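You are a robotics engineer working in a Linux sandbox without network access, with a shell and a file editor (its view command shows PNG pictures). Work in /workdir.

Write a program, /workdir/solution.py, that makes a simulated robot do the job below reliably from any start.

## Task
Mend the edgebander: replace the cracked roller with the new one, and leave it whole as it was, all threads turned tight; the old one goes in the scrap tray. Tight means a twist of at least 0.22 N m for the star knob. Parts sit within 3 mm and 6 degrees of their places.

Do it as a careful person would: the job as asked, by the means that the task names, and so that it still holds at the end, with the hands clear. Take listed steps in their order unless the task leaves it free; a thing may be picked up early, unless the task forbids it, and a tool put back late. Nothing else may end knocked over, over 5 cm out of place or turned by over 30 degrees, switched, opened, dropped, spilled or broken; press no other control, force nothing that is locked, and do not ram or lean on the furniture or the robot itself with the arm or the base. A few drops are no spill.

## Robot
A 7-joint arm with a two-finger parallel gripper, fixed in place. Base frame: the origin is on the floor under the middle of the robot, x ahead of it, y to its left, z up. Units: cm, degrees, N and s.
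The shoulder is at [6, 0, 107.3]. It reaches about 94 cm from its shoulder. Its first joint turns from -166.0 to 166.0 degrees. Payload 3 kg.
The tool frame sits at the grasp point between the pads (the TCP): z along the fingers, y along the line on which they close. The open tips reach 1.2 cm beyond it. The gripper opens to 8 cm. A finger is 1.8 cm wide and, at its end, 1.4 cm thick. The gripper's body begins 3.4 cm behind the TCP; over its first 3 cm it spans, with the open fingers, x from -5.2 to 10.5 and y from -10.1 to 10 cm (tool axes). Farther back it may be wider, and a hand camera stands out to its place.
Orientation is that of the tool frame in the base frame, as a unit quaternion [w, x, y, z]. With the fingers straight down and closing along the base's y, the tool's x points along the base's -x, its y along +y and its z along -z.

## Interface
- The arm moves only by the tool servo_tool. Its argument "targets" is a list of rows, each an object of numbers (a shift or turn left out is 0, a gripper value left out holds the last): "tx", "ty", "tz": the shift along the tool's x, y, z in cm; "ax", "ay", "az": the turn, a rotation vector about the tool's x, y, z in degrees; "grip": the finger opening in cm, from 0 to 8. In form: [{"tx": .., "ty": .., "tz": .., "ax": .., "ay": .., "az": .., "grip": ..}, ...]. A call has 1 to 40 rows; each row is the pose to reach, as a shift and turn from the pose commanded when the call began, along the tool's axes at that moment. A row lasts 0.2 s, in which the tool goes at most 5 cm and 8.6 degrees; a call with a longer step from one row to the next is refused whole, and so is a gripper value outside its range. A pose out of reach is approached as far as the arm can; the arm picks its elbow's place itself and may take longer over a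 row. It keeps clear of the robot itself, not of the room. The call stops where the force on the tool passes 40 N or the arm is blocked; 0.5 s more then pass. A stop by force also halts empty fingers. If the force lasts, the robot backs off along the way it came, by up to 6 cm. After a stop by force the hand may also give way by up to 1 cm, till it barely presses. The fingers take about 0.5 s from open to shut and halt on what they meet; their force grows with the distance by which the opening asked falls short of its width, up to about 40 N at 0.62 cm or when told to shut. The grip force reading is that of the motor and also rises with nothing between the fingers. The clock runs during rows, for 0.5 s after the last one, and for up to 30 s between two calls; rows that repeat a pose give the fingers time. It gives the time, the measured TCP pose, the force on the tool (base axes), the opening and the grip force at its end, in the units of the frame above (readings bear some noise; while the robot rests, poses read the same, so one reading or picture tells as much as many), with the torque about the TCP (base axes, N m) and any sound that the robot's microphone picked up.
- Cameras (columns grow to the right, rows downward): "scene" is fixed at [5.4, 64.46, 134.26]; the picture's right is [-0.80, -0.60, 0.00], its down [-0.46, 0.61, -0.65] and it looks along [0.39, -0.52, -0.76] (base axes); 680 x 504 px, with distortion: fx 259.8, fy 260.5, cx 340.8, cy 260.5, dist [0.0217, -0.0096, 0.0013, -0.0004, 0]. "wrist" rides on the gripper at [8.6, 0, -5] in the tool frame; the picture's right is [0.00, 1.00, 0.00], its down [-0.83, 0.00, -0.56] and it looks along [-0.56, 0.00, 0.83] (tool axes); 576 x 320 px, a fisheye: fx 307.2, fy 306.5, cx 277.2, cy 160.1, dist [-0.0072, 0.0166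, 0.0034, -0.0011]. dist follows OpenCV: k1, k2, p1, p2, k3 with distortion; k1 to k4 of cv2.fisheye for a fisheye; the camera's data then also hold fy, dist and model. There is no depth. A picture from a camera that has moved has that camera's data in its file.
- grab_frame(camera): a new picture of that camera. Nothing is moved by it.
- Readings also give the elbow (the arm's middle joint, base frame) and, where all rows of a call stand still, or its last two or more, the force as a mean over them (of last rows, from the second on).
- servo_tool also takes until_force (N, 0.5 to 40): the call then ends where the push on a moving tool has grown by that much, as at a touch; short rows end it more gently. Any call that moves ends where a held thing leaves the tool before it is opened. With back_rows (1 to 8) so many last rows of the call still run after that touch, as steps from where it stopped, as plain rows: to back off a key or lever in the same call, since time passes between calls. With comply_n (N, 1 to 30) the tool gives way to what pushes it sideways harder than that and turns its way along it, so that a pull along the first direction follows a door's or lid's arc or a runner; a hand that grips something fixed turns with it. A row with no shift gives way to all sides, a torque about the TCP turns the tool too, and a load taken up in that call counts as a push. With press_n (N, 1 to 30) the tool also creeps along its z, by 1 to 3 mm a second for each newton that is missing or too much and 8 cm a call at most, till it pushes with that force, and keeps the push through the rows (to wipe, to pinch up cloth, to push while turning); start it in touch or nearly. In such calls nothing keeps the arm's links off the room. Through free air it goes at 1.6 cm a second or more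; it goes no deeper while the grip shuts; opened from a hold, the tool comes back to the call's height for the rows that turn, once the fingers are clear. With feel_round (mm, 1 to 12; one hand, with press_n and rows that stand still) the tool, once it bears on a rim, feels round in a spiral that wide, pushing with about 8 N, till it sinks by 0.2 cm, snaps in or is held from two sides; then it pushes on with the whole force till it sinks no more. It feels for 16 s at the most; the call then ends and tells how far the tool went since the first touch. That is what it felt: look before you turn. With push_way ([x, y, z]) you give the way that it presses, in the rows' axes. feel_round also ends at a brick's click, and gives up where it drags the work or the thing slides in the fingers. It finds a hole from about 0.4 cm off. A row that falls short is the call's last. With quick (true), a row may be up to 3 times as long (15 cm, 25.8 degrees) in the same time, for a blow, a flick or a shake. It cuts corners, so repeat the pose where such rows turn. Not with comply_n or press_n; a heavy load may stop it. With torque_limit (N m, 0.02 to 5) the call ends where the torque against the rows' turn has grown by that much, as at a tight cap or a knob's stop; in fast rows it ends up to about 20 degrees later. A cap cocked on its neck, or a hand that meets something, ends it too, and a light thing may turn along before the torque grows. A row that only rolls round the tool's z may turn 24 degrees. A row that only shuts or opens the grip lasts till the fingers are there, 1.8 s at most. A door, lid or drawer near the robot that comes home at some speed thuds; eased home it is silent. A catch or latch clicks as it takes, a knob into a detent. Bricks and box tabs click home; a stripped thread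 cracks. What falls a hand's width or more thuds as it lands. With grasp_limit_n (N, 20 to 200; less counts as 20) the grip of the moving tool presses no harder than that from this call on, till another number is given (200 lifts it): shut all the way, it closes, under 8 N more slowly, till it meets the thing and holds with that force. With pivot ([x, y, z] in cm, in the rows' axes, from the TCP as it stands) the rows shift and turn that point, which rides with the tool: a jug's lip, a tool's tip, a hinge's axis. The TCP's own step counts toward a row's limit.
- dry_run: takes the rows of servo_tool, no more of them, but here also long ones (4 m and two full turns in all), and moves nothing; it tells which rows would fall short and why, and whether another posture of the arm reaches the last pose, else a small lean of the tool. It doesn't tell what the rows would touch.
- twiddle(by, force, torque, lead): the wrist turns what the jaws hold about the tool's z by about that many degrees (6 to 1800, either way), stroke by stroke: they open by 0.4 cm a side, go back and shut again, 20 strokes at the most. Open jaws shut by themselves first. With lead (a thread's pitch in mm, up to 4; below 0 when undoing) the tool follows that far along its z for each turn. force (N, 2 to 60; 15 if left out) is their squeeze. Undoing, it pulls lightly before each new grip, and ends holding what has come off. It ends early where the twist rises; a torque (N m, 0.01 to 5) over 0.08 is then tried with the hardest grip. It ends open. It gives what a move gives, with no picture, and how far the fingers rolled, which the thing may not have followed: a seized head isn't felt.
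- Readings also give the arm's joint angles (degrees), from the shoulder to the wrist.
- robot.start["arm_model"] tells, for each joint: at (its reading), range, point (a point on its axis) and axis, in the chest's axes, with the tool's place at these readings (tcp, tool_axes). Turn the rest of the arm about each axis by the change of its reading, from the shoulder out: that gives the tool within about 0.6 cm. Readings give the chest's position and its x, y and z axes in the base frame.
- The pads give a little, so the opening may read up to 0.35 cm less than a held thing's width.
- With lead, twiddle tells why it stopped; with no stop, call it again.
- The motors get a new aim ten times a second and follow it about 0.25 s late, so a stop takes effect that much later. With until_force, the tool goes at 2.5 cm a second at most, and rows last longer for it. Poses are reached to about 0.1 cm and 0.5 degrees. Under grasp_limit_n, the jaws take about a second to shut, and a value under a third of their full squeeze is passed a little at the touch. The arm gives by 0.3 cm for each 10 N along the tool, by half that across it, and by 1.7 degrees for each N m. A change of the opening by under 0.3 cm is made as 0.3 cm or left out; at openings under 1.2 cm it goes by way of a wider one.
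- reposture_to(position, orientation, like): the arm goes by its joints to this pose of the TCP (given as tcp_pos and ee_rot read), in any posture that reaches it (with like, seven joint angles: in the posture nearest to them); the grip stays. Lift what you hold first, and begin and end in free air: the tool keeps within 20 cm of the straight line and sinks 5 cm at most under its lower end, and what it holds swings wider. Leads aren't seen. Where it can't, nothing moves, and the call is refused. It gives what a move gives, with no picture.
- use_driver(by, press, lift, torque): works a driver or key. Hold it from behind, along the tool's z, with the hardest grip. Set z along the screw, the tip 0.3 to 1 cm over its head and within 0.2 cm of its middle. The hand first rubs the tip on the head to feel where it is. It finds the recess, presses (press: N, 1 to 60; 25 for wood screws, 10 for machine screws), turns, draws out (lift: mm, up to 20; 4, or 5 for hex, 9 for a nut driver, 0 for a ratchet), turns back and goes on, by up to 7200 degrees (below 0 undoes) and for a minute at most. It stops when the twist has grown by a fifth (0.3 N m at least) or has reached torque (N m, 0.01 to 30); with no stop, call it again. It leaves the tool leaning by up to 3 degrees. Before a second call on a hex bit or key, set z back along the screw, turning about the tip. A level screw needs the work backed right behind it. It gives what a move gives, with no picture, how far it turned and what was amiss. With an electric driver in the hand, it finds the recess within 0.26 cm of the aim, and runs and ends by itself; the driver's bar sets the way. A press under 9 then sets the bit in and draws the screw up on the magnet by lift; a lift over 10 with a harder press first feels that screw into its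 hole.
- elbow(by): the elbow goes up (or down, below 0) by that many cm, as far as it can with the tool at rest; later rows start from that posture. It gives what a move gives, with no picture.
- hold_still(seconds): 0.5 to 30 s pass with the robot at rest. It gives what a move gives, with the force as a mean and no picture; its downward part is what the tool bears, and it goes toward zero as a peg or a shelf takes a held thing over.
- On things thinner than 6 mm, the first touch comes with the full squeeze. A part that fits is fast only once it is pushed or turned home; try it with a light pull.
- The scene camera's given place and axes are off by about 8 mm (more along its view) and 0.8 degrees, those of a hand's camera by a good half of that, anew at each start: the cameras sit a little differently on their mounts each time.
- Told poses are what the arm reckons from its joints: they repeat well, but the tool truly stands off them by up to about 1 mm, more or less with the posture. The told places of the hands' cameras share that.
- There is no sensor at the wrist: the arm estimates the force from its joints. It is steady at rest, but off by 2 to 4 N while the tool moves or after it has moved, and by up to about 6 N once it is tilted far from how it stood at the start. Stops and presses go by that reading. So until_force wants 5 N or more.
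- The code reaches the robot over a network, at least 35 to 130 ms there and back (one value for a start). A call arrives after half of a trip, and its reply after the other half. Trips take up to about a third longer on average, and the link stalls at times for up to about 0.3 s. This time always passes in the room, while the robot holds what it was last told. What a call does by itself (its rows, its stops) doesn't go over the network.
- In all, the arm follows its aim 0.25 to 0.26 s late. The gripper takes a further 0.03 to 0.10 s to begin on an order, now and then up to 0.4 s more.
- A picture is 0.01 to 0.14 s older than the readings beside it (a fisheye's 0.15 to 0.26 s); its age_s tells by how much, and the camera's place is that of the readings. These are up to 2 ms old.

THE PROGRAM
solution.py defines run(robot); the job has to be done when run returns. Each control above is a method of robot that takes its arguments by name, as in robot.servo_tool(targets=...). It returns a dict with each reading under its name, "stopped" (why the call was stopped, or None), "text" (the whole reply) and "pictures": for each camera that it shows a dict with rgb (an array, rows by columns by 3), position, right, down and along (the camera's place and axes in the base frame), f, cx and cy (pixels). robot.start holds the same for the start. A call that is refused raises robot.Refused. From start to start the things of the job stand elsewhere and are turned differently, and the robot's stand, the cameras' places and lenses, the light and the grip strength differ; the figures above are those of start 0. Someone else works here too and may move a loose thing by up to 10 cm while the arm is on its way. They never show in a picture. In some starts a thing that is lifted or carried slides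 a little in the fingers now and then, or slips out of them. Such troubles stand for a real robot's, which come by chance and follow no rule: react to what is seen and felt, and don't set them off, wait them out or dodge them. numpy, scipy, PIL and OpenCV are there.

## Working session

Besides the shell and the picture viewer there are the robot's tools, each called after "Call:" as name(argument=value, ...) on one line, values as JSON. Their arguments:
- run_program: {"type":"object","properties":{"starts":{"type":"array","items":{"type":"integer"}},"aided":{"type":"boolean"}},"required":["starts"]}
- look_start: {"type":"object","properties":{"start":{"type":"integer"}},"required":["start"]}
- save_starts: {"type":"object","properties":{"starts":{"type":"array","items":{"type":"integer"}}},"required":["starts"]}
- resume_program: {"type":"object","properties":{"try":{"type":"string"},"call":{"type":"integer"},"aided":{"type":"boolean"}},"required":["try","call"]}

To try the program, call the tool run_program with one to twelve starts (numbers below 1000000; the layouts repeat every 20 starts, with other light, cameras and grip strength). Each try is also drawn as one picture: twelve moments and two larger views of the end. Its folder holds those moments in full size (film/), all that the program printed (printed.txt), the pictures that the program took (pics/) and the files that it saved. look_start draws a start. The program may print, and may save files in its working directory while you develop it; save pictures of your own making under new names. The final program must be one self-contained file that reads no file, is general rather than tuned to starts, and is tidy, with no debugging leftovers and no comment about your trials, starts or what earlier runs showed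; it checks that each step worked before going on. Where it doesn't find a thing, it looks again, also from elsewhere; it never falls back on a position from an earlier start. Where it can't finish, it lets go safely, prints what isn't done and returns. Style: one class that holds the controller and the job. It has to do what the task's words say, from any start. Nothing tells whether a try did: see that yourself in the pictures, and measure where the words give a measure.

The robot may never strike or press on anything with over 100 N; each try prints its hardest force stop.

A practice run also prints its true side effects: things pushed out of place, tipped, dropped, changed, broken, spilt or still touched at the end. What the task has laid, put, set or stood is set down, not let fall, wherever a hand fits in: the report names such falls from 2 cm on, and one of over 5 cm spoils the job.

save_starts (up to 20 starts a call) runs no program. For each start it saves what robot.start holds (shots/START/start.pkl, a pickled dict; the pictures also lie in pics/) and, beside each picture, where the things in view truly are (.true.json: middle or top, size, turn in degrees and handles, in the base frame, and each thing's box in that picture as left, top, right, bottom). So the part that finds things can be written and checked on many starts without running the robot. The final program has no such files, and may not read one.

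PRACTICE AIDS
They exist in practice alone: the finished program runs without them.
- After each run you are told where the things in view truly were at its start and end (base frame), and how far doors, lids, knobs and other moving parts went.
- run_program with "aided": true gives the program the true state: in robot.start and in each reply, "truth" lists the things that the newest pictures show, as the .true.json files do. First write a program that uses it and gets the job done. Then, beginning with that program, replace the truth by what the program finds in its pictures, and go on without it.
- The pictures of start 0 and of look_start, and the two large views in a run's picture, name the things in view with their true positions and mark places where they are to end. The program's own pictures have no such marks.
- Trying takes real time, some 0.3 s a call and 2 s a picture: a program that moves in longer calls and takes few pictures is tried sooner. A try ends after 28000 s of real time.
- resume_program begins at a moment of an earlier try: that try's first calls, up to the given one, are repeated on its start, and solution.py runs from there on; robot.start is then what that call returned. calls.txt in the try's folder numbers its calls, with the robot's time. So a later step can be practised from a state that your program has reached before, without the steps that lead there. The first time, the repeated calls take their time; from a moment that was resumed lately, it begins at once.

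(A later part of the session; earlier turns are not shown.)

View /workdir/runs/101_start301/film.png

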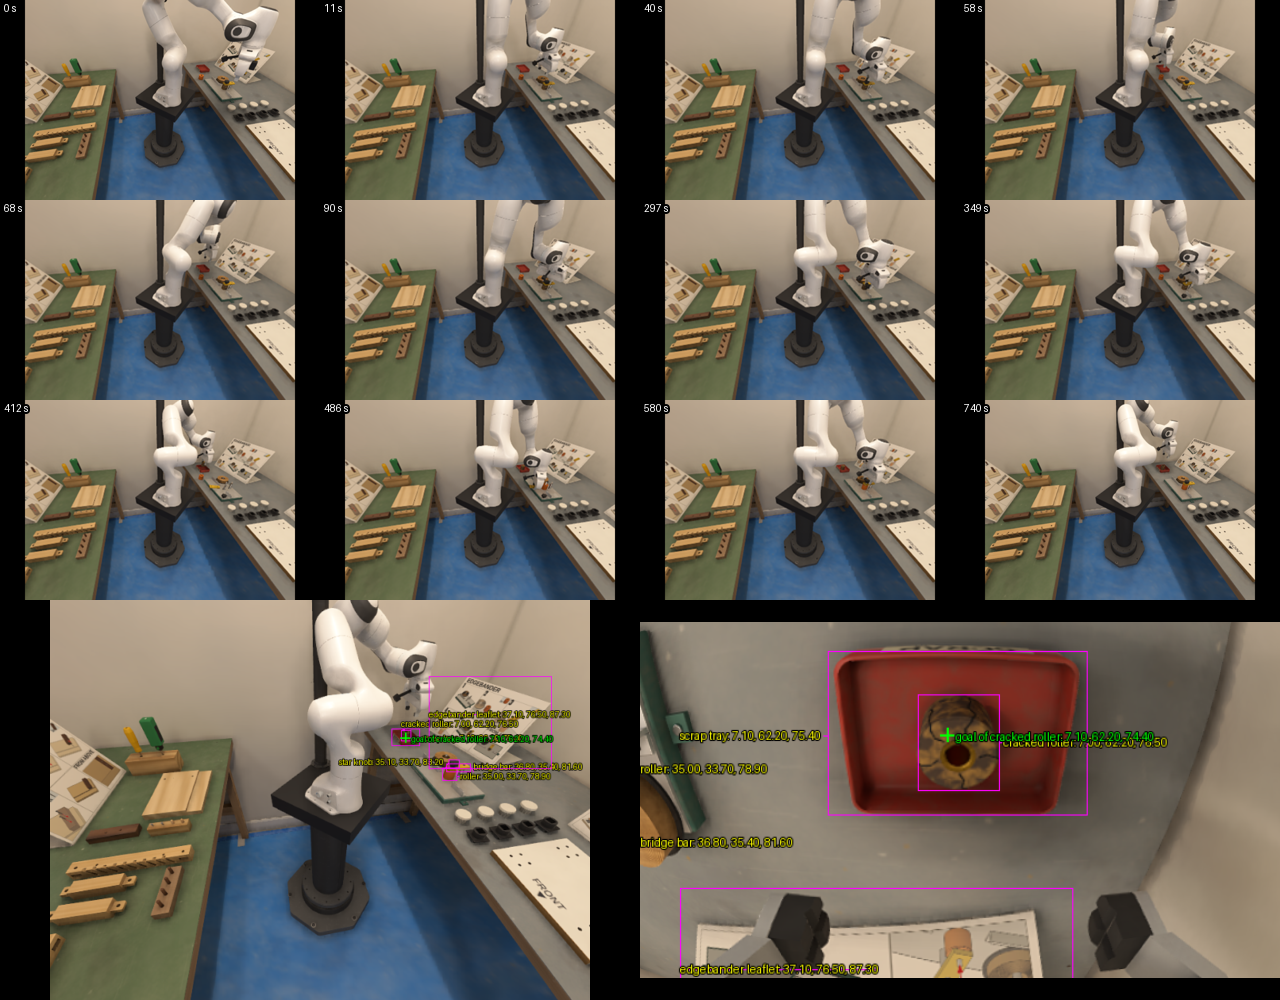

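View /workdir/runs/092_start286/film.png

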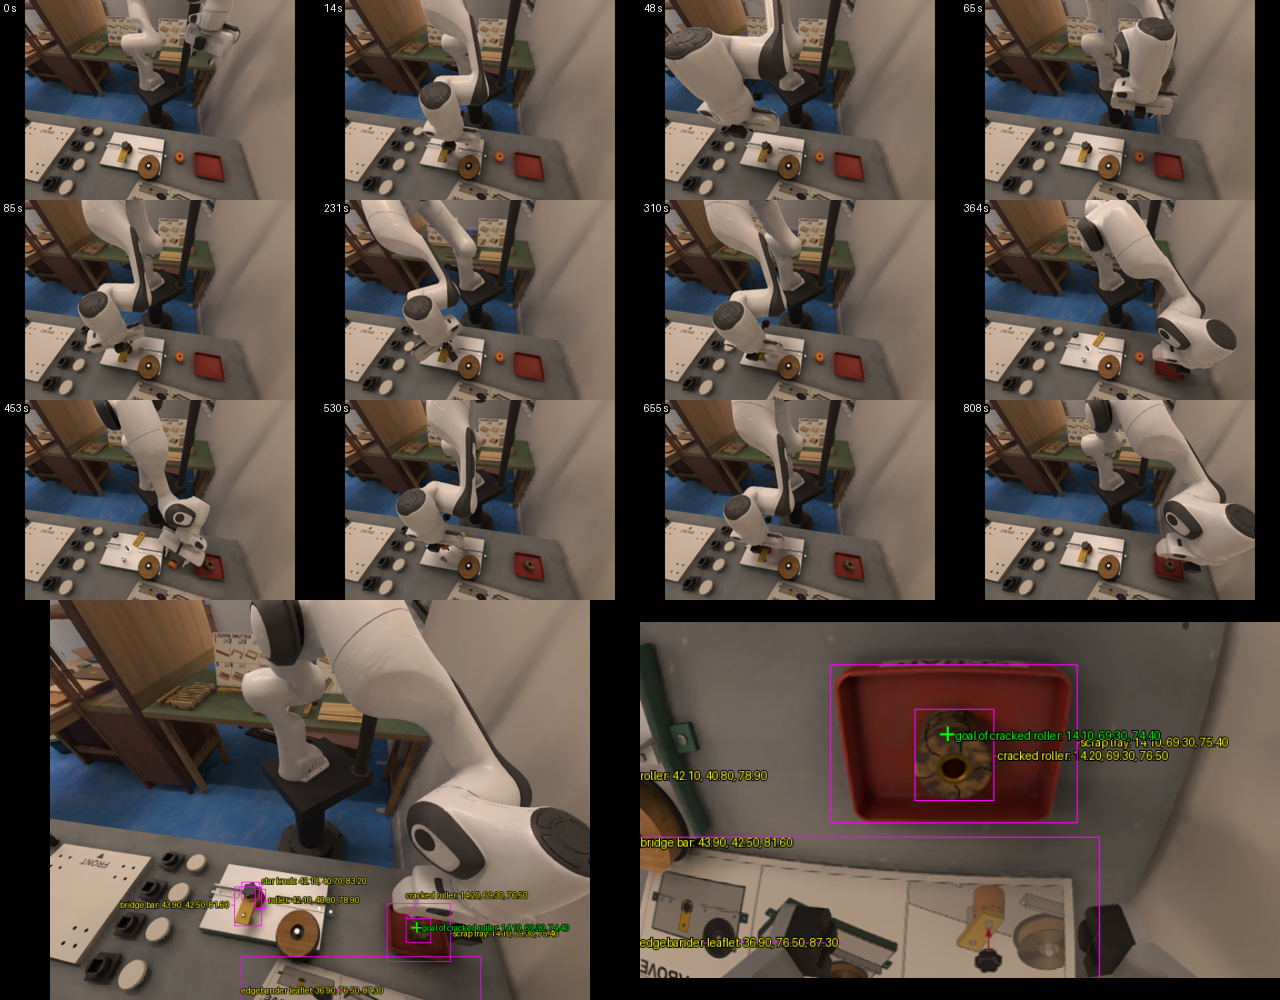

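Call:
run_program(starts=[18344,77125,130906,245687,391208,468329,502750,613471,704512,859633,920774,36295])

```text
start 18344: the program ran to its end; ended at 693 s after 250 calls; force stops 0; side effects: none; picture: runs/102_start18344/film.png
truly, at the start (base frame, cm): roller middle [53.2, -29.0, 76.1], turned 127.0 degrees; bridge bar middle [35.4, -43.9, 81.6], turned -135.0 degrees; star knob middle [33.7, -42.1, 83.2], turned -135.0 degrees; cracked roller middle [33.7, -42.1, 78.9], turned -135.0 degrees; scrap top [62.2, -14.1, 74.4], turned -135.0 degrees; scrap tray middle [62.2, -14.1, 75.4], turned -135.0 degrees
truly, at the end (base frame, cm): roller middle [33.7, -42.1, 78.9], turned 131.0 degrees; bridge bar middle [35.4, -43.9, 81.6], turned -135.0 degrees; star knob middle [33.7, -42.1, 83.2], turned -17.0 degrees; cracked roller middle [62.2, -14.1, 76.5], turned -135.0 degrees; scrap top [62.2, -14.1, 74.4], turned -135.0 degrees; scrap tray middle [62.2, -14.1, 75.4], turned -135.0 degrees; edgebander leaflet middle [73.8, -46.5, 87.3], turned -116.0 degrees
Setback in the step 'fit the new roller': the new roller is no longer where it was.
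The edgebander is mended.

start 77125: the program ran to its end; ended at 690 s after 234 calls; force stops 0; side effects: none; picture: runs/102_start77125/film.png
truly, at the start (base frame, cm): roller middle [24.3, 54.0, 76.1], turned -152.0 degrees; bridge bar middle [47.4, 46.0, 81.6], turned -45.0 degrees; star knob middle [45.7, 44.3, 83.2], turned -45.0 degrees; cracked roller middle [45.7, 44.3, 78.9], turned -45.0 degrees; scrap top [15.9, 63.4, 74.4], turned 171.0 degrees; scrap tray middle [15.9, 63.4, 75.4], turned 171.0 degrees
truly, at the end (base frame, cm): roller middle [45.6, 44.3, 78.9], turned -122.0 degrees; bridge bar middle [47.4, 46.0, 81.6], turned -45.0 degrees; star knob middle [45.7, 44.3, 83.2], turned 131.0 degrees; cracked roller middle [15.9, 63.5, 76.5], turned -45.0 degrees; scrap top [15.9, 63.4, 74.4], turned 171.0 degrees; scrap tray middle [15.9, 63.4, 75.4], turned 171.0 degrees
The edgebander is mended.

start 130906: the program ran to its end; ended at 668 s after 227 calls; force stops 0; side effects: none; picture: runs/102_start130906/film.png
truly, at the start (base frame, cm): roller middle [23.1, 58.7, 76.1], turned -168.0 degrees; bridge bar middle [43.9, 42.5, 81.6], turned -45.0 degrees; star knob middle [42.1, 40.7, 83.2], turned -45.0 degrees; cracked roller middle [42.1, 40.7, 78.9], turned -45.0 degrees; scrap top [14.1, 69.3, 74.4], turned -45.0 degrees; edgebander leaflet middle [36.8, 76.4, 87.3], turned -50.0 degrees
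truly, at the end (base frame, cm): roller middle [42.1, 40.7, 78.9], turned -168.0 degrees; bridge bar middle [43.9, 42.4, 81.6], turned -45.0 degrees; star knob middle [42.1, 40.7, 83.2], turned 134.0 degrees; cracked roller middle [14.1, 69.3, 76.5], turned -45.0 degrees; scrap top [14.1, 69.3, 74.4], turned -45.0 degrees; scrap tray middle [14.1, 69.3, 75.4], turned -45.0 degrees; edgebander leaflet middle [36.8, 76.4, 87.3], turned -50.0 degrees
The edgebander is mended.

start 245687: the program ran to its end; ended at 663 s after 221 calls; force stops 0; side effects: none; picture: runs/102_start245687/film.png
truly, at the start (base frame, cm): roller middle [29.4, 49.8, 76.1], turned -14.0 degrees; bridge bar middle [51.0, 35.4, 81.6], turned -45.0 degrees; star knob middle [49.2, 33.7, 83.2], turned -45.0 degrees; cracked roller middle [49.2, 33.7, 78.9], turned -45.0 degrees; scrap top [21.2, 62.2, 74.4], turned -45.0 degrees; screw foot middle [58.9, 14.0, 75.6], turned -45.0 degrees; edgebander leaflet middle [55.4, 59.0, 87.3], turned -43.0 degrees; screw foot middle [64.9, 20.0, 75.6], turned -45.0 degrees; screw foot middle [70.9, 26.0, 75.6], turned -45.0 degrees
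truly, at the end (base frame, cm): roller middle [49.2, 33.7, 78.9], turned -14.0 degrees; bridge bar middle [51.0, 35.4, 81.6], turned -45.0 degrees; star knob middle [49.2, 33.7, 83.2], turned 74.0 degrees; cracked roller middle [21.0, 62.2, 76.5], turned -45.0 degrees; scrap top [21.2, 62.2, 74.4], turned -45.0 degrees; scrap tray middle [21.2, 62.2, 75.4], turned -45.0 degrees; edgebander leaflet middle [55.4, 59.0, 87.3], turned -43.0 degrees
The edgebander is mended.

start 391208: the program ran to its end; ended at 704 s after 246 calls; force stops 0; side effects: none; picture: runs/102_start391208/film.png
truly, at the start (base frame, cm): roller middle [60.2, 17.1, 76.1], turned 44.0 degrees; bridge bar middle [66.1, -11.0, 81.6], turned -90.0 degrees; star knob middle [63.6, -11.0, 83.2], turned -90.0 degrees; cracked roller middle [63.6, -11.0, 78.9], turned -90.0 degrees; scrap top [64.0, 29.0, 74.4], turned -90.0 degrees; scrap tray middle [64.0, 29.0, 75.4], turned -90.0 degrees
truly, at the end (base frame, cm): roller middle [63.6, -11.0, 78.9], turned 86.0 degrees; bridge bar middle [66.1, -11.0, 81.6], turned -90.0 degrees; star knob middle [63.6, -11.0, 83.2], turned 30.0 degrees; cracked roller middle [64.0, 29.1, 76.5], turned -90.0 degrees; scrap top [64.0, 29.0, 74.4], turned -90.0 degrees; scrap tray middle [64.0, 29.0, 75.4], turned -90.0 degrees; edgebander leaflet middle [97.8, 19.1, 87.3], turned -84.0 degrees
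Setback in the step 'fit the new roller': the new roller is no longer where it was.
The edgebander is mended.

start 468329: the program ran to its end; ended at 665 s after 223 calls; force stops 0; side effects: none; picture: runs/102_start468329/film.png
truly, at the start (base frame, cm): roller middle [39.7, 58.5, 76.1], turned -85.0 degrees; bridge bar middle [54.5, 39.0, 81.6], turned -45.0 degrees; star knob middle [52.8, 37.2, 83.2], turned -45.0 degrees; cracked roller middle [52.8, 37.2, 78.9], turned -45.0 degrees; scrap top [24.7, 65.8, 74.4], turned -45.0 degrees; screw foot middle [62.4, 17.5, 75.6], turned -45.0 degrees; leg socket middle [68.4, 11.5, 75.7], turned -51.0 degrees; screw foot middle [68.4, 23.5, 75.6], turned -45.0 degrees; leg socket middle [74.4, 17.5, 75.7], turned -47.0 degrees; screw foot middle [74.5, 29.5, 75.6], turned -45.0 degrees
truly, at the end (base frame, cm): roller middle [52.7, 37.2, 78.9], turned -85.0 degrees; bridge bar middle [54.5, 39.0, 81.6], turned -45.0 degrees; star knob middle [52.7, 37.2, 83.2], turned 75.0 degrees; cracked roller middle [24.8, 65.8, 76.5], turned -46.0 degrees; scrap top [24.7, 65.8, 74.4], turned -45.0 degrees; scrap tray middle [24.7, 65.8, 75.4], turned -45.0 degrees; edgebander leaflet middle [54.6, 73.6, 87.3], turned -38.0 degrees
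The edgebander is mended.

start 502750: the program ran to its end; ended at 710 s after 249 calls; force stops 0; side effects: none; picture: runs/102_start502750/film.png
truly, at the start (base frame, cm): roller middle [39.7, 67.9, 76.1], turned -3.0 degrees; bridge bar middle [47.4, 46.1, 81.6], turned -45.0 degrees; star knob middle [45.7, 44.3, 83.2], turned -45.0 degrees; cracked roller middle [45.7, 44.3, 78.9], turned -45.0 degrees; scrap top [17.6, 72.8, 74.4], turned -45.0 degrees
truly, at the end (base frame, cm): roller middle [45.7, 44.3, 78.9], turned -3.0 degrees; bridge bar middle [47.4, 46.0, 81.6], turned -45.0 degrees; star knob middle [45.7, 44.3, 83.2], turned 131.0 degrees; cracked roller middle [17.6, 72.8, 76.5], turned -45.0 degrees; scrap top [17.6, 72.9, 74.4], turned -45.0 degrees; scrap tray middle [17.6, 72.9, 75.4], turned -45.0 degrees; edgebander leaflet middle [58.5, 77.2, 87.3], turned -32.0 degrees
Setback in the step 'fit the new roller': the new roller is no longer where it was.
The edgebander is mended.

start 613471: the program ran to its end; ended at 1765 s after 1263 calls; force stops 0; side effects: none; picture: runs/102_start613471/film.png
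truly, at the start (base frame, cm): roller middle [-0.5, 56.4, 76.1], turned 128.0 degrees; bridge bar middle [33.3, 39.0, 81.6], turned -45.0 degrees; star knob middle [31.5, 37.2, 83.2], turned -45.0 degrees; cracked roller middle [31.5, 37.2, 78.9], turned -45.0 degrees; scrap top [3.5, 65.8, 74.4], turned -45.0 degrees; edgebander leaflet middle [41.2, 70.5, 87.3], turned -62.0 degrees; screw foot middle [47.2, 23.5, 75.6], turned -45.0 degrees; screw foot middle [53.2, 29.5, 75.6], turned -45.0 degrees; screw foot middle [41.2, 17.5, 75.6], turned -45.0 degrees; screw foot middle [59.3, 35.5, 75.6], turned -45.0 degrees
truly, at the end (base frame, cm): roller middle [31.5, 37.2, 78.9], turned 128.0 degrees; bridge bar middle [33.3, 38.9, 81.6], turned -45.0 degrees; star knob middle [33.8, 26.0, 77.5], turned 45.0 degrees; cracked roller middle [3.5, 65.8, 76.5], turned -45.0 degrees; scrap top [3.5, 65.8, 74.4], turned -45.0 degrees; screw foot middle [41.2, 17.5, 75.6], turned -45.0 degrees; screw foot middle [47.2, 23.5, 75.6], turned -45.0 degrees; screw foot middle [53.2, 29.5, 75.6], turned -45.0 degrees; leg socket middle [47.2, 11.5, 75.7], turned -51.0 degrees; leg socket middle [53.2, 17.5, 75.7], turned -47.0 degrees; leg socket middle [59.2, 23.5, 75.7], turned -43.0 degrees; screw foot middle [59.3, 35.5, 75.6], turned -45.0 degrees; leg socket middle [65.2, 29.6, 75.7], turned -39.0 degrees; cupboard floor middle [71.5, 5.7, 74.9], turned -45.0 degrees; edgebander leaflet middle [41.2, 70.5, 87.3], turned -62.0 degrees
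Setback in the step 'screw the star knob tight': the star knob is no longer where it was.
Setback in the step 'screw the star knob tight': the arm does not reach.
Setback in the step 'draw back': the arm does not reach.
Setback in the step 'screw the star knob tight': the arm does not reach.
Setback in the step 'draw back': the arm does not reach.
Setback in the step 'screw the star knob tight': the star knob does not stand up.
Setback in the step 'screw the star knob tight': the arm does not reach.
Setback in the step 'draw back': the arm does not reach.
Setback in the step 'screw the star knob tight': the star knob does not stand up.
Setback in the step 'screw the star knob tight': the star knob does not stand up.
Setback in the step 'screw the star knob tight': the star knob does not stand up.
Setback in the step 'screw the star knob tight': the star knob does not stand up.
Setback in the step 'screw the star knob tight': the star knob does not stand up.
Setback in the step 'screw the star knob tight': the star knob does not stand up.
Setback in the step 'screw the star knob tight': the star knob does not stand up.
Not done: screw the star knob tight; see that the cracked roller is still in the tray.

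start 704512: the program ran to its end; ended at 680 s after 232 calls; force stops 0; side effects: none; picture: runs/102_start704512/film.png
truly, at the start (base frame, cm): roller middle [20.5, 55.5, 76.1], turned 50.0 degrees; bridge bar middle [51.0, 42.5, 81.6], turned -45.0 degrees; star knob middle [49.2, 40.7, 83.2], turned -45.0 degrees; cracked roller middle [49.2, 40.7, 78.9], turned -45.0 degrees; scrap top [31.6, 65.4, 74.4], turned 154.0 degrees; screw foot middle [58.9, 21.0, 75.6], turned -45.0 degrees; screw foot middle [64.9, 27.0, 75.6], turned -45.0 degrees; leg socket middle [64.8, 15.1, 75.7], turned -51.0 degrees; leg socket middle [70.8, 21.1, 75.7], turned -47.0 degrees; screw foot middle [70.9, 33.1, 75.6], turned -45.0 degrees; leg socket middle [76.9, 27.1, 75.7], turned -43.0 degrees; screw foot middle [76.9, 39.1, 75.6], turned -45.0 degrees; leg socket middle [82.9, 33.1, 75.7], turned -39.0 degrees
truly, at the end (base frame, cm): roller middle [49.2, 40.8, 78.9], turned 50.0 degrees; bridge bar middle [51.0, 42.5, 81.6], turned -45.0 degrees; star knob middle [49.2, 40.7, 83.2], turned 131.0 degrees; cracked roller middle [31.6, 65.3, 76.5], turned -45.0 degrees; scrap top [31.6, 65.4, 74.4], turned 154.0 degrees; scrap tray middle [31.6, 65.4, 75.4], turned 154.0 degrees; edgebander leaflet middle [48.1, 81.8, 87.3], turned -58.0 degrees
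The edgebander is mended.

start 859633: the program ran to its end; ended at 708 s after 254 calls; force stops 0; side effects: none; picture: runs/102_start859633/film.png
truly, at the start (base frame, cm): roller middle [19.8, 46.5, 76.1], turned 120.0 degrees; bridge bar middle [47.4, 39.0, 81.6], turned -45.0 degrees; star knob middle [45.7, 37.2, 83.2], turned -45.0 degrees; cracked roller middle [45.7, 37.2, 78.9], turned -45.0 degrees; scrap top [17.7, 65.8, 74.4], turned -45.0 degrees; screw foot middle [55.4, 17.5, 75.6], turned -45.0 degrees; screw foot middle [61.4, 23.5, 75.6], turned -45.0 degrees; leg socket middle [61.3, 11.6, 75.7], turned -51.0 degrees; screw foot middle [67.4, 29.5, 75.6], turned -45.0 degrees; leg socket middle [67.3, 17.6, 75.7], turned -47.0 degrees
truly, at the end (base frame, cm): roller middle [45.6, 37.2, 78.9], turned 120.0 degrees; bridge bar middle [47.4, 39.0, 81.6], turned -45.0 degrees; star knob middle [45.7, 37.2, 83.2], turned 133.0 degrees; cracked roller middle [17.6, 65.8, 76.5], turned -45.0 degrees; scrap top [17.7, 65.8, 74.4], turned -45.0 degrees; scrap tray middle [17.7, 65.8, 75.4], turned -45.0 degrees; edgebander leaflet middle [55.2, 67.9, 87.3], turned -39.0 degrees
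Setback in the step 'put the cracked roller in the scrap tray': the cracked roller slipped out of the fingers.
The edgebander is mended.

start 920774: the program ran to its end; ended at 685 s after 225 calls; force stops 0; side effects: none; picture: runs/102_start920774/film.png
truly, at the start (base frame, cm): roller middle [29.7, 42.9, 76.1], turned -10.0 degrees; bridge bar middle [47.4, 24.8, 81.6], turned -45.0 degrees; star knob middle [45.7, 23.1, 83.2], turned -45.0 degrees; cracked roller middle [45.7, 23.1, 78.9], turned -45.0 degrees; scrap top [17.7, 51.6, 74.4], turned -45.0 degrees; screw foot middle [55.4, 3.3, 75.6], turned -45.0 degrees; screw foot middle [61.4, 9.3, 75.6], turned -45.0 degrees; leg socket middle [61.3, -2.6, 75.7], turned -51.0 degrees; screw foot middle [67.4, 15.3, 75.6], turned -45.0 degrees; leg socket middle [67.3, 3.4, 75.7], turned -47.0 degrees; leg socket middle [73.3, 9.4, 75.7], turned -43.0 degrees; screw foot middle [73.4, 21.4, 75.6], turned -45.0 degrees; leg socket middle [79.3, 15.4, 75.7], turned -39.0 degrees
truly, at the end (base frame, cm): roller middle [45.7, 23.0, 78.9], turned -9.0 degrees; bridge bar middle [47.5, 24.8, 81.6], turned -45.0 degrees; star knob middle [45.7, 23.1, 83.2], turned -51.0 degrees; cracked roller middle [17.6, 51.6, 76.5], turned -45.0 degrees; scrap top [17.7, 51.6, 74.4], turned -45.0 degrees; scrap tray middle [17.7, 51.6, 75.4], turned -45.0 degrees; edgebander leaflet middle [42.1, 59.2, 87.3], turned -53.0 degrees
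The edgebander is mended.

start 36295: the program ran to its end; ended at 691 s after 230 calls; force stops 0; side effects: none; picture: runs/102_start36295/film.png
truly, at the start (base frame, cm): roller middle [13.6, 53.7, 76.1], turned 152.0 degrees; bridge bar middle [43.9, 42.5, 81.6], turned -45.0 degrees; star knob middle [42.1, 40.7, 83.2], turned -45.0 degrees; cracked roller middle [42.1, 40.7, 78.9], turned -45.0 degrees; scrap top [25.4, 60.8, 74.4], turned 10.0 degrees; screw foot middle [51.8, 21.0, 75.6], turned -45.0 degrees; screw foot middle [57.8, 27.0, 75.6], turned -45.0 degrees; leg socket middle [57.8, 15.1, 75.7], turned -51.0 degrees; leg socket middle [63.8, 21.1, 75.7], turned -47.0 degrees; screw foot middle [63.8, 33.0, 75.6], turned -45.0 degrees; leg socket middle [69.8, 27.1, 75.7], turned -43.0 degrees
truly, at the end (base frame, cm): roller middle [42.2, 40.7, 78.9], turned 152.0 degrees; bridge bar middle [43.9, 42.5, 81.6], turned -45.0 degrees; star knob middle [42.1, 40.7, 83.2], turned 134.0 degrees; cracked roller middle [25.4, 60.7, 76.5], turned -45.0 degrees; scrap top [25.4, 60.8, 74.4], turned 10.0 degrees; scrap tray middle [25.4, 60.8, 75.4], turned 10.0 degrees; edgebander leaflet middle [50.3, 72.0, 87.3], turned -29.0 degrees
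The edgebander is mended.
```

```bash
cd /workdir && R=runs/102_start613471; ls $R/pics | wc -l; ls $R/pics | sed -n 85,125p | tr '\n' ' '; echo; sed -n 185,260p $R/calls.txt | awk '{printf "%s:%s:%s  ", $1,$2,substr($4,1,4)} END{print ""}'; cat dev/util.py | head -40; cat dev/mkres2.py | head -40
```

```text
376
1127_wrist.json 1127_wrist.png 1129_wrist.json 1129_wrist.png 1145_wrist.json 1145_wrist.png 1154_wrist.json 1154_wrist.png 1156_wrist.json 1156_wrist.png 1168_wrist.json 1168_wrist.png 1177_wrist.json 1177_wrist.png 1179_wrist.json 1179_wrist.png 1194_wrist.json 1194_wrist.png 1201_wrist.json 1201_wrist.png 1203_wrist.json 1203_wrist.png 121_wrist.json 121_wrist.png 1220_wrist.json 1220_wrist.png 1227_wrist.json 1227_wrist.png 1229_wrist.json 1229_wrist.png 1244_wrist.json 1244_wrist.png 124_wrist.json 124_wrist.png 1251_wrist.json 1251_wrist.png 1253_wrist.json 1253_wrist.png 1268_wrist.json 1268_wrist.png 126_wrist.json 
185:467.1:grab  186:469.3:serv  187:470.6:serv  188:470.7:grab  189:470.9:dry_  190:472.0:serv  191:474.2:serv  192:474.3:grab  193:476.8:serv  194:477.8:serv  195:478.0:grab  196:479.2:serv  197:479.4:grab  198:480.9:serv  199:481.0:grab  200:484.3:serv  201:484.6:grab  202:486.1:serv  203:486.2:grab  204:489.4:dry_  205:490.5:serv  206:491.9:serv  207:494.1:serv  208:494.2:grab  209:496.5:serv  210:496.6:grab  211:499.4:serv  212:500.4:serv  213:501.4:serv  214:502.4:serv  215:504.2:serv  216:505.5:serv  217:505.7:dry_  218:506.8:serv  219:508.9:serv  220:512.1:serv  221:513.1:serv  222:514.7:serv  223:519.0:serv  224:520.0:serv  225:521.0:serv  226:521.1:grab  227:521.4:dry_  228:522.5:serv  229:523.7:serv  230:524.7:serv  231:525.8:serv  232:526.6:serv  233:526.7:grab  234:527.1:dry_  235:528.2:serv  236:530.8:serv  237:532.2:serv  238:533.0:serv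  239:534.1:serv  240:535.7:serv  241:535.8:grab  242:536.2:dry_  243:536.4:dry_  244:536.5:dry_  245:536.6:dry_  246:536.8:dry_  247:536.9:dry_  248:537.1:dry_  249:537.2:dry_  250:537.3:dry_  251:537.5:dry_  252:538.6:serv  253:540.0:serv  254:542.2:serv  255:542.3:grab  256:544.5:serv  257:544.6:grab  258:547.3:serv  259:548.4:serv  260:549.5:serv  
import pickle, glob, sys, importlib
sys.path.insert(0,'/workdir/dev')
from lib import *
def load(f): return pickle.load(open(f,'rb'))
def tool_of(d):
    q=d['rot']; T=np.eye(4); T[:3,:3]=Rotation.from_quat([q[1],q[2],q[3],q[0]]).as_matrix(); T[:3,3]=d['tcp']; return T
def lview(f, opening=None, mount=None):
    d=load(f); T=tool_of(d)
    v=make_view(d['pic']); v.hand=[(T, fingers(opening or d.get('opening',8)))] if d['pic']['model']=='fisheye' else []; v.raw=d['pic']['rgb']; v.tool=T; v.truth=d.get('truth')
    if mount is not None: v.camera=v.camera@mount
    return v
def draw(v, items, s=2, edges=None):
    im=cv2.resize(v.raw[:,:,::-1],None,fx=s,fy=s,interpolation=cv2.INTER_CUBIC)
    for place,shapes,col in items:
        for sh in ([shapes] if len(shapes)<4 else [[x] for x in shapes]):
            P=silhouette(sh,carry(inverse(place),v.camera[:3,3]))[0]
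            for p in project(v,carry(place,P)):
                if np.abs(p).max()<2000: cv2.circle(im,tuple(((p+.5)*s*4-2).astype(int)),3,col,-1,cv2.LINE_AA,2)
    return im
def grid(ims, out, cols):
    ims=list(ims)
    h=max(i.shape[0] for i in ims); w=max(i.shape[1] for i in ims)
    ims=[cv2.copyMakeBorder(i,0,h-i.shape[0],0,w-i.shape[1],0) for i in ims]
    while len(ims)%cols: ims.append(np.zeros_like(ims[0]))
    cv2.imwrite(out,np.vstack([np.hstack(ims[i:i+cols]) for i in range(0,len(ims),cols)]))
class _R:
    Refused=RuntimeError
    def dry_run(s, **k): return {'text': 'every row is in reach'}
    def __init__(s): s.start=load('/workdir/shots/0/start.pkl')
def state(f):
    "Mender with the state saved beside a picture, and its view"
    d=load(f); m=Mender(_R()); m.reading=dict(m.reading,tcp_pos=d['tcp'],ee_rot=d['rot'],opening=d['opening'])
    m.machine,m.mount,m.places,m.held,m.hold=d['machine'],d['mount'],d['places'],d['held'],d['hold']
    v=lview(f,mount=d['mount'] if d['pic']['model']=='fisheye' else None)
    if m.machine is not None: v.coil=cv2.dilate(cover(v,[(m.machine,COIL)]).astype(np.uint8),np.ones((5,5)))
    return m,v
def pl(m,P):
    P=inverse(m.machine)@P
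    return '(%.2f %.2f %.2f y%.1f t%.1f)' % (*P[:3, 3], yaw_of(P), tilt_of(P))
"mkres2.py run:pic ...: dev extra that takes up the state saved beside one of these pictures (the one whose tool pose matches)"
import sys,pickle,numpy as np,re
r=lambda a:'np.array(%s)'%np.round(a,7).tolist()
print('\n_S = [')
for a in sys.argv[1:]:
    run,pic=a.split(':'); d=pickle.load(open(f'/workdir/runs/{run}/p{int(pic):03d}.pkl','rb'))
    call=re.search(r'#(\d+) pic %s '%pic,open(f'/workdir/runs/{run}/log.txt').read()).group(1); print(run,'call',call,file=sys.stderr)
    print(f'''({r(d['tcp'])}, {r(d['machine'])}, {r(d['mount'])}, {{{", ".join(f"{k!r}: {r(v)}" for k,v in d['places'].items())}}}),''')
print(''']
def run(robot):
    m = Mender(_Proxy(robot)); _M[0] = m
    _, m.machine, m.mount, m.places = min(_S, key=lambda s: np.linalg.norm(s[0] - robot.start["tcp_pos"]))
    for k in range(ATTEMPTS):
        if m.attempt("bar", m.pick_square, BAR): print("HELD SQUARE after", k + 1); break
        m.let_go()
''')
```

View /workdir/runs/102_start613471/film.png

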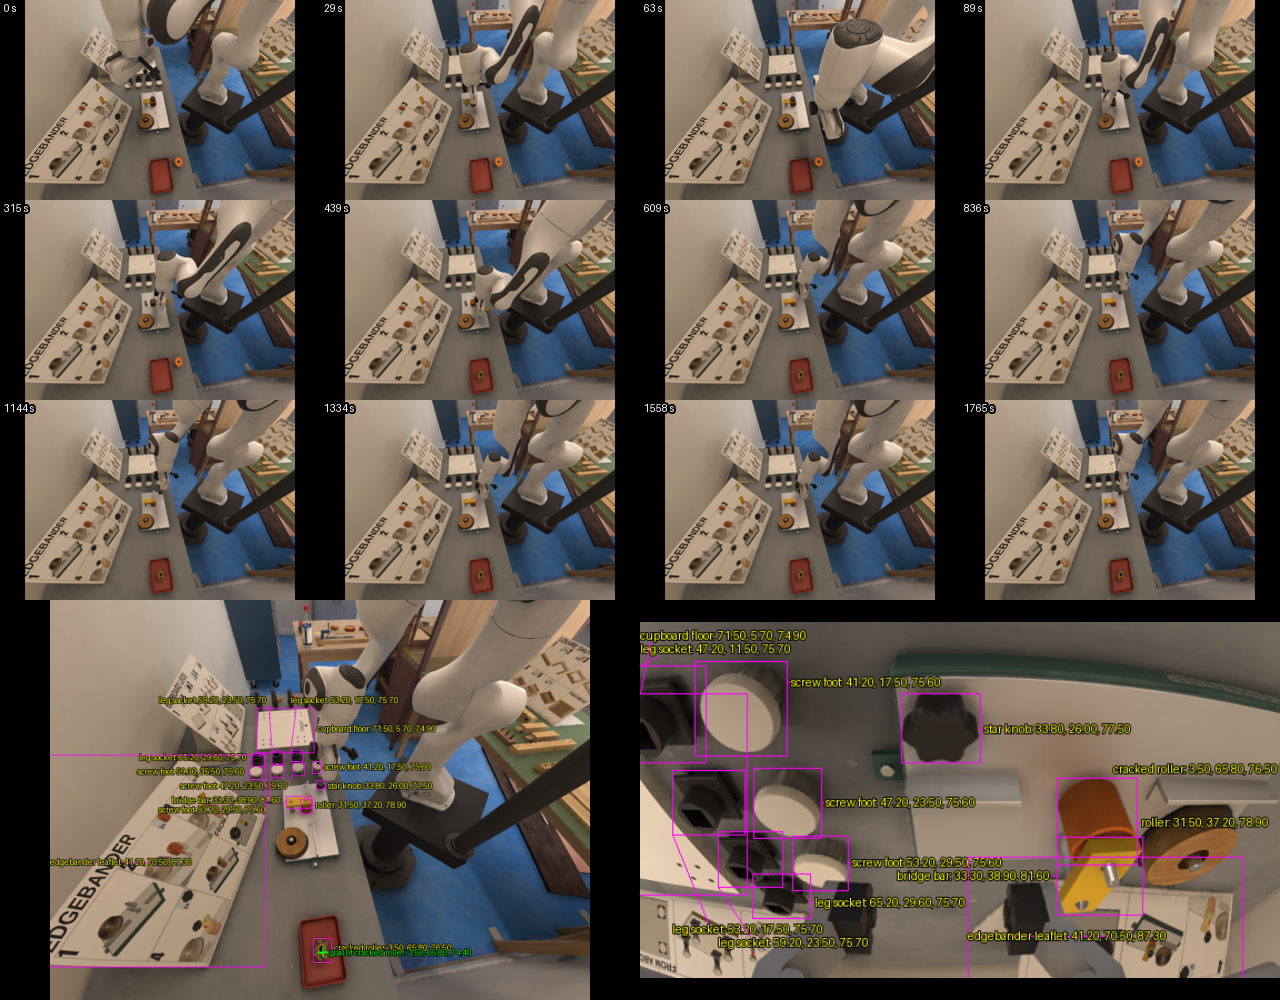

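```bash
cd /workdir && python - <<'E'
import cv2, numpy as np
R='runs/102_start613471/pics/'
ims=[]
for n in (188,192,195,197,199,201,203,208,210,226,233,241):
    im=cv2.imread(R+'%03d_wrist.png'%n)
    if im is None: im=cv2.imread(R+'%03d_scene.png'%n); im=cv2.resize(im,(576,320))
    cv2.putText(im,str(n),(5,20),0,0.7,(0,255,0),2); ims.append(im)
cv2.imwrite('/tmp/g.png',np.vstack([np.hstack(ims[i:i+3]) for i in range(0,12,3)]))
E
cat runs/102_start613471/pics/192_wrist.json; sed -n 160,190p runs/102_start613471/calls.txt | awk '{printf "%s:%s:%s  ", $1,$2,substr($4,1,4)} END{print ""}'
```

```text
160:430.6:serv  161:430.7:grab  162:431.1:grab  163:431.3:dry_  164:432.4:serv  165:434.0:serv  166:436.5:serv  167:436.6:grab  168:438.9:serv  169:439.1:grab  170:441.6:serv  171:443.4:serv  172:444.9:serv  173:448.7:serv  174:450.9:serv  175:451.1:grab  176:452.6:serv  177:453.7:serv  178:454.7:serv  179:458.3:serv  180:460.8:serv  181:461.9:serv  182:463.5:serv  183:466.0:serv  184:467.0:serv  185:467.1:grab  186:469.3:serv  187:470.6:serv  188:470.7:grab  189:470.9:dry_  190:472.0:serv  [ WARN:0@0.006] global loadsave.cpp:275 findDecoder imread_('runs/102_start613471/pics/188_wrist.png'): can't open/read file: check file path/integrity
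[ WARN:0@0.006] global loadsave.cpp:275 findDecoder imread_('runs/102_start613471/pics/188_scene.png'): can't open/read file: check file path/integrity
Traceback (most recent call last):
  File "<stdin>", line 6, in <module>
cv2.error: OpenCV(4.12.0) /io/opencv/modules/imgproc/src/resize.cpp:4208: error: (-215:Assertion failed) !ssize.empty() in function 'resize'

cat: runs/102_start613471/pics/192_wrist.json: No such file or directory
```

View /tmp/g.png

```text
The path /tmp/g.png does not exist. Please provide a valid path.
```

```bash
cd /workdir && ls runs/102_start613471/pics | grep png | sort -n | sed -n 40,70p | tr '\n' ' '
```

```text
173_wrist.png 183_wrist.png 185_wrist.png 186_wrist.png 191_wrist.png 194_wrist.png 200_wrist.png 211_wrist.png 214_wrist.png 218_wrist.png 221_wrist.png 223_wrist.png 225_wrist.png 227_wrist.png 229_wrist.png 235_wrist.png 237_wrist.png 254_wrist.png 261_wrist.png 269_wrist.png 283_wrist.png 285_wrist.png 301_wrist.png 306_wrist.png 309_wrist.png 323_wrist.png 330_wrist.png 332_wrist.png 345_wrist.png 352_wrist.png 354_wrist.png 
```

```bash
cd /workdir && python - <<'E'
import cv2, numpy as np
R='runs/102_start613471/pics/'
ims=[]
for n in (214,218,221,223,225,227,229,235,237,254,261,269):
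    im=cv2.imread(R+'%03d_wrist.png'%n)
    cv2.putText(im,str(n),(5,20),0,0.7,(0,255,0),2); ims.append(im)
cv2.imwrite('/tmp/g.png',np.vstack([np.hstack(ims[i:i+3]) for i in range(0,12,3)]))
E
cat runs/102_start613471/pics/218_wrist.json;  ls runs/102_start613471/pics | grep png | sort -n | sed -n 1,40p | tr '\n' ' '
```

```text
{"position": [27.73, 19.69, 89.06], "right": [-0.7084, 0.7058, 0.004], "down": [0.5863, 0.5852, 0.5602], "along": [0.3929, 0.3993, -0.8283], "f": 307.2, "cx": 277.2, "cy": 160.1, "fy": 306.5, "dist": [-0.0072, 0.0166, 0.0034, -0.0011], "model": "fisheye", "age_s": 0.236}000_scene.png 000_wrist.png 001_scene.png 004_wrist.png 008_wrist.png 012_wrist.png 015_wrist.png 017_wrist.png 020_wrist.png 024_wrist.png 034_wrist.png 035_scene.png 038_wrist.png 041_wrist.png 045_wrist.png 046_scene.png 050_wrist.png 052_wrist.png 056_wrist.png 061_wrist.png 064_wrist.png 093_wrist.png 097_wrist.png 099_wrist.png 103_wrist.png 105_wrist.png 121_wrist.png 124_wrist.png 126_wrist.png 128_wrist.png 132_wrist.png 134_wrist.png 145_wrist.png 153_wrist.png 154_wrist.png 156_wrist.png 157_wrist.png 161_wrist.png 163_wrist.png 173_wrist.png 
```

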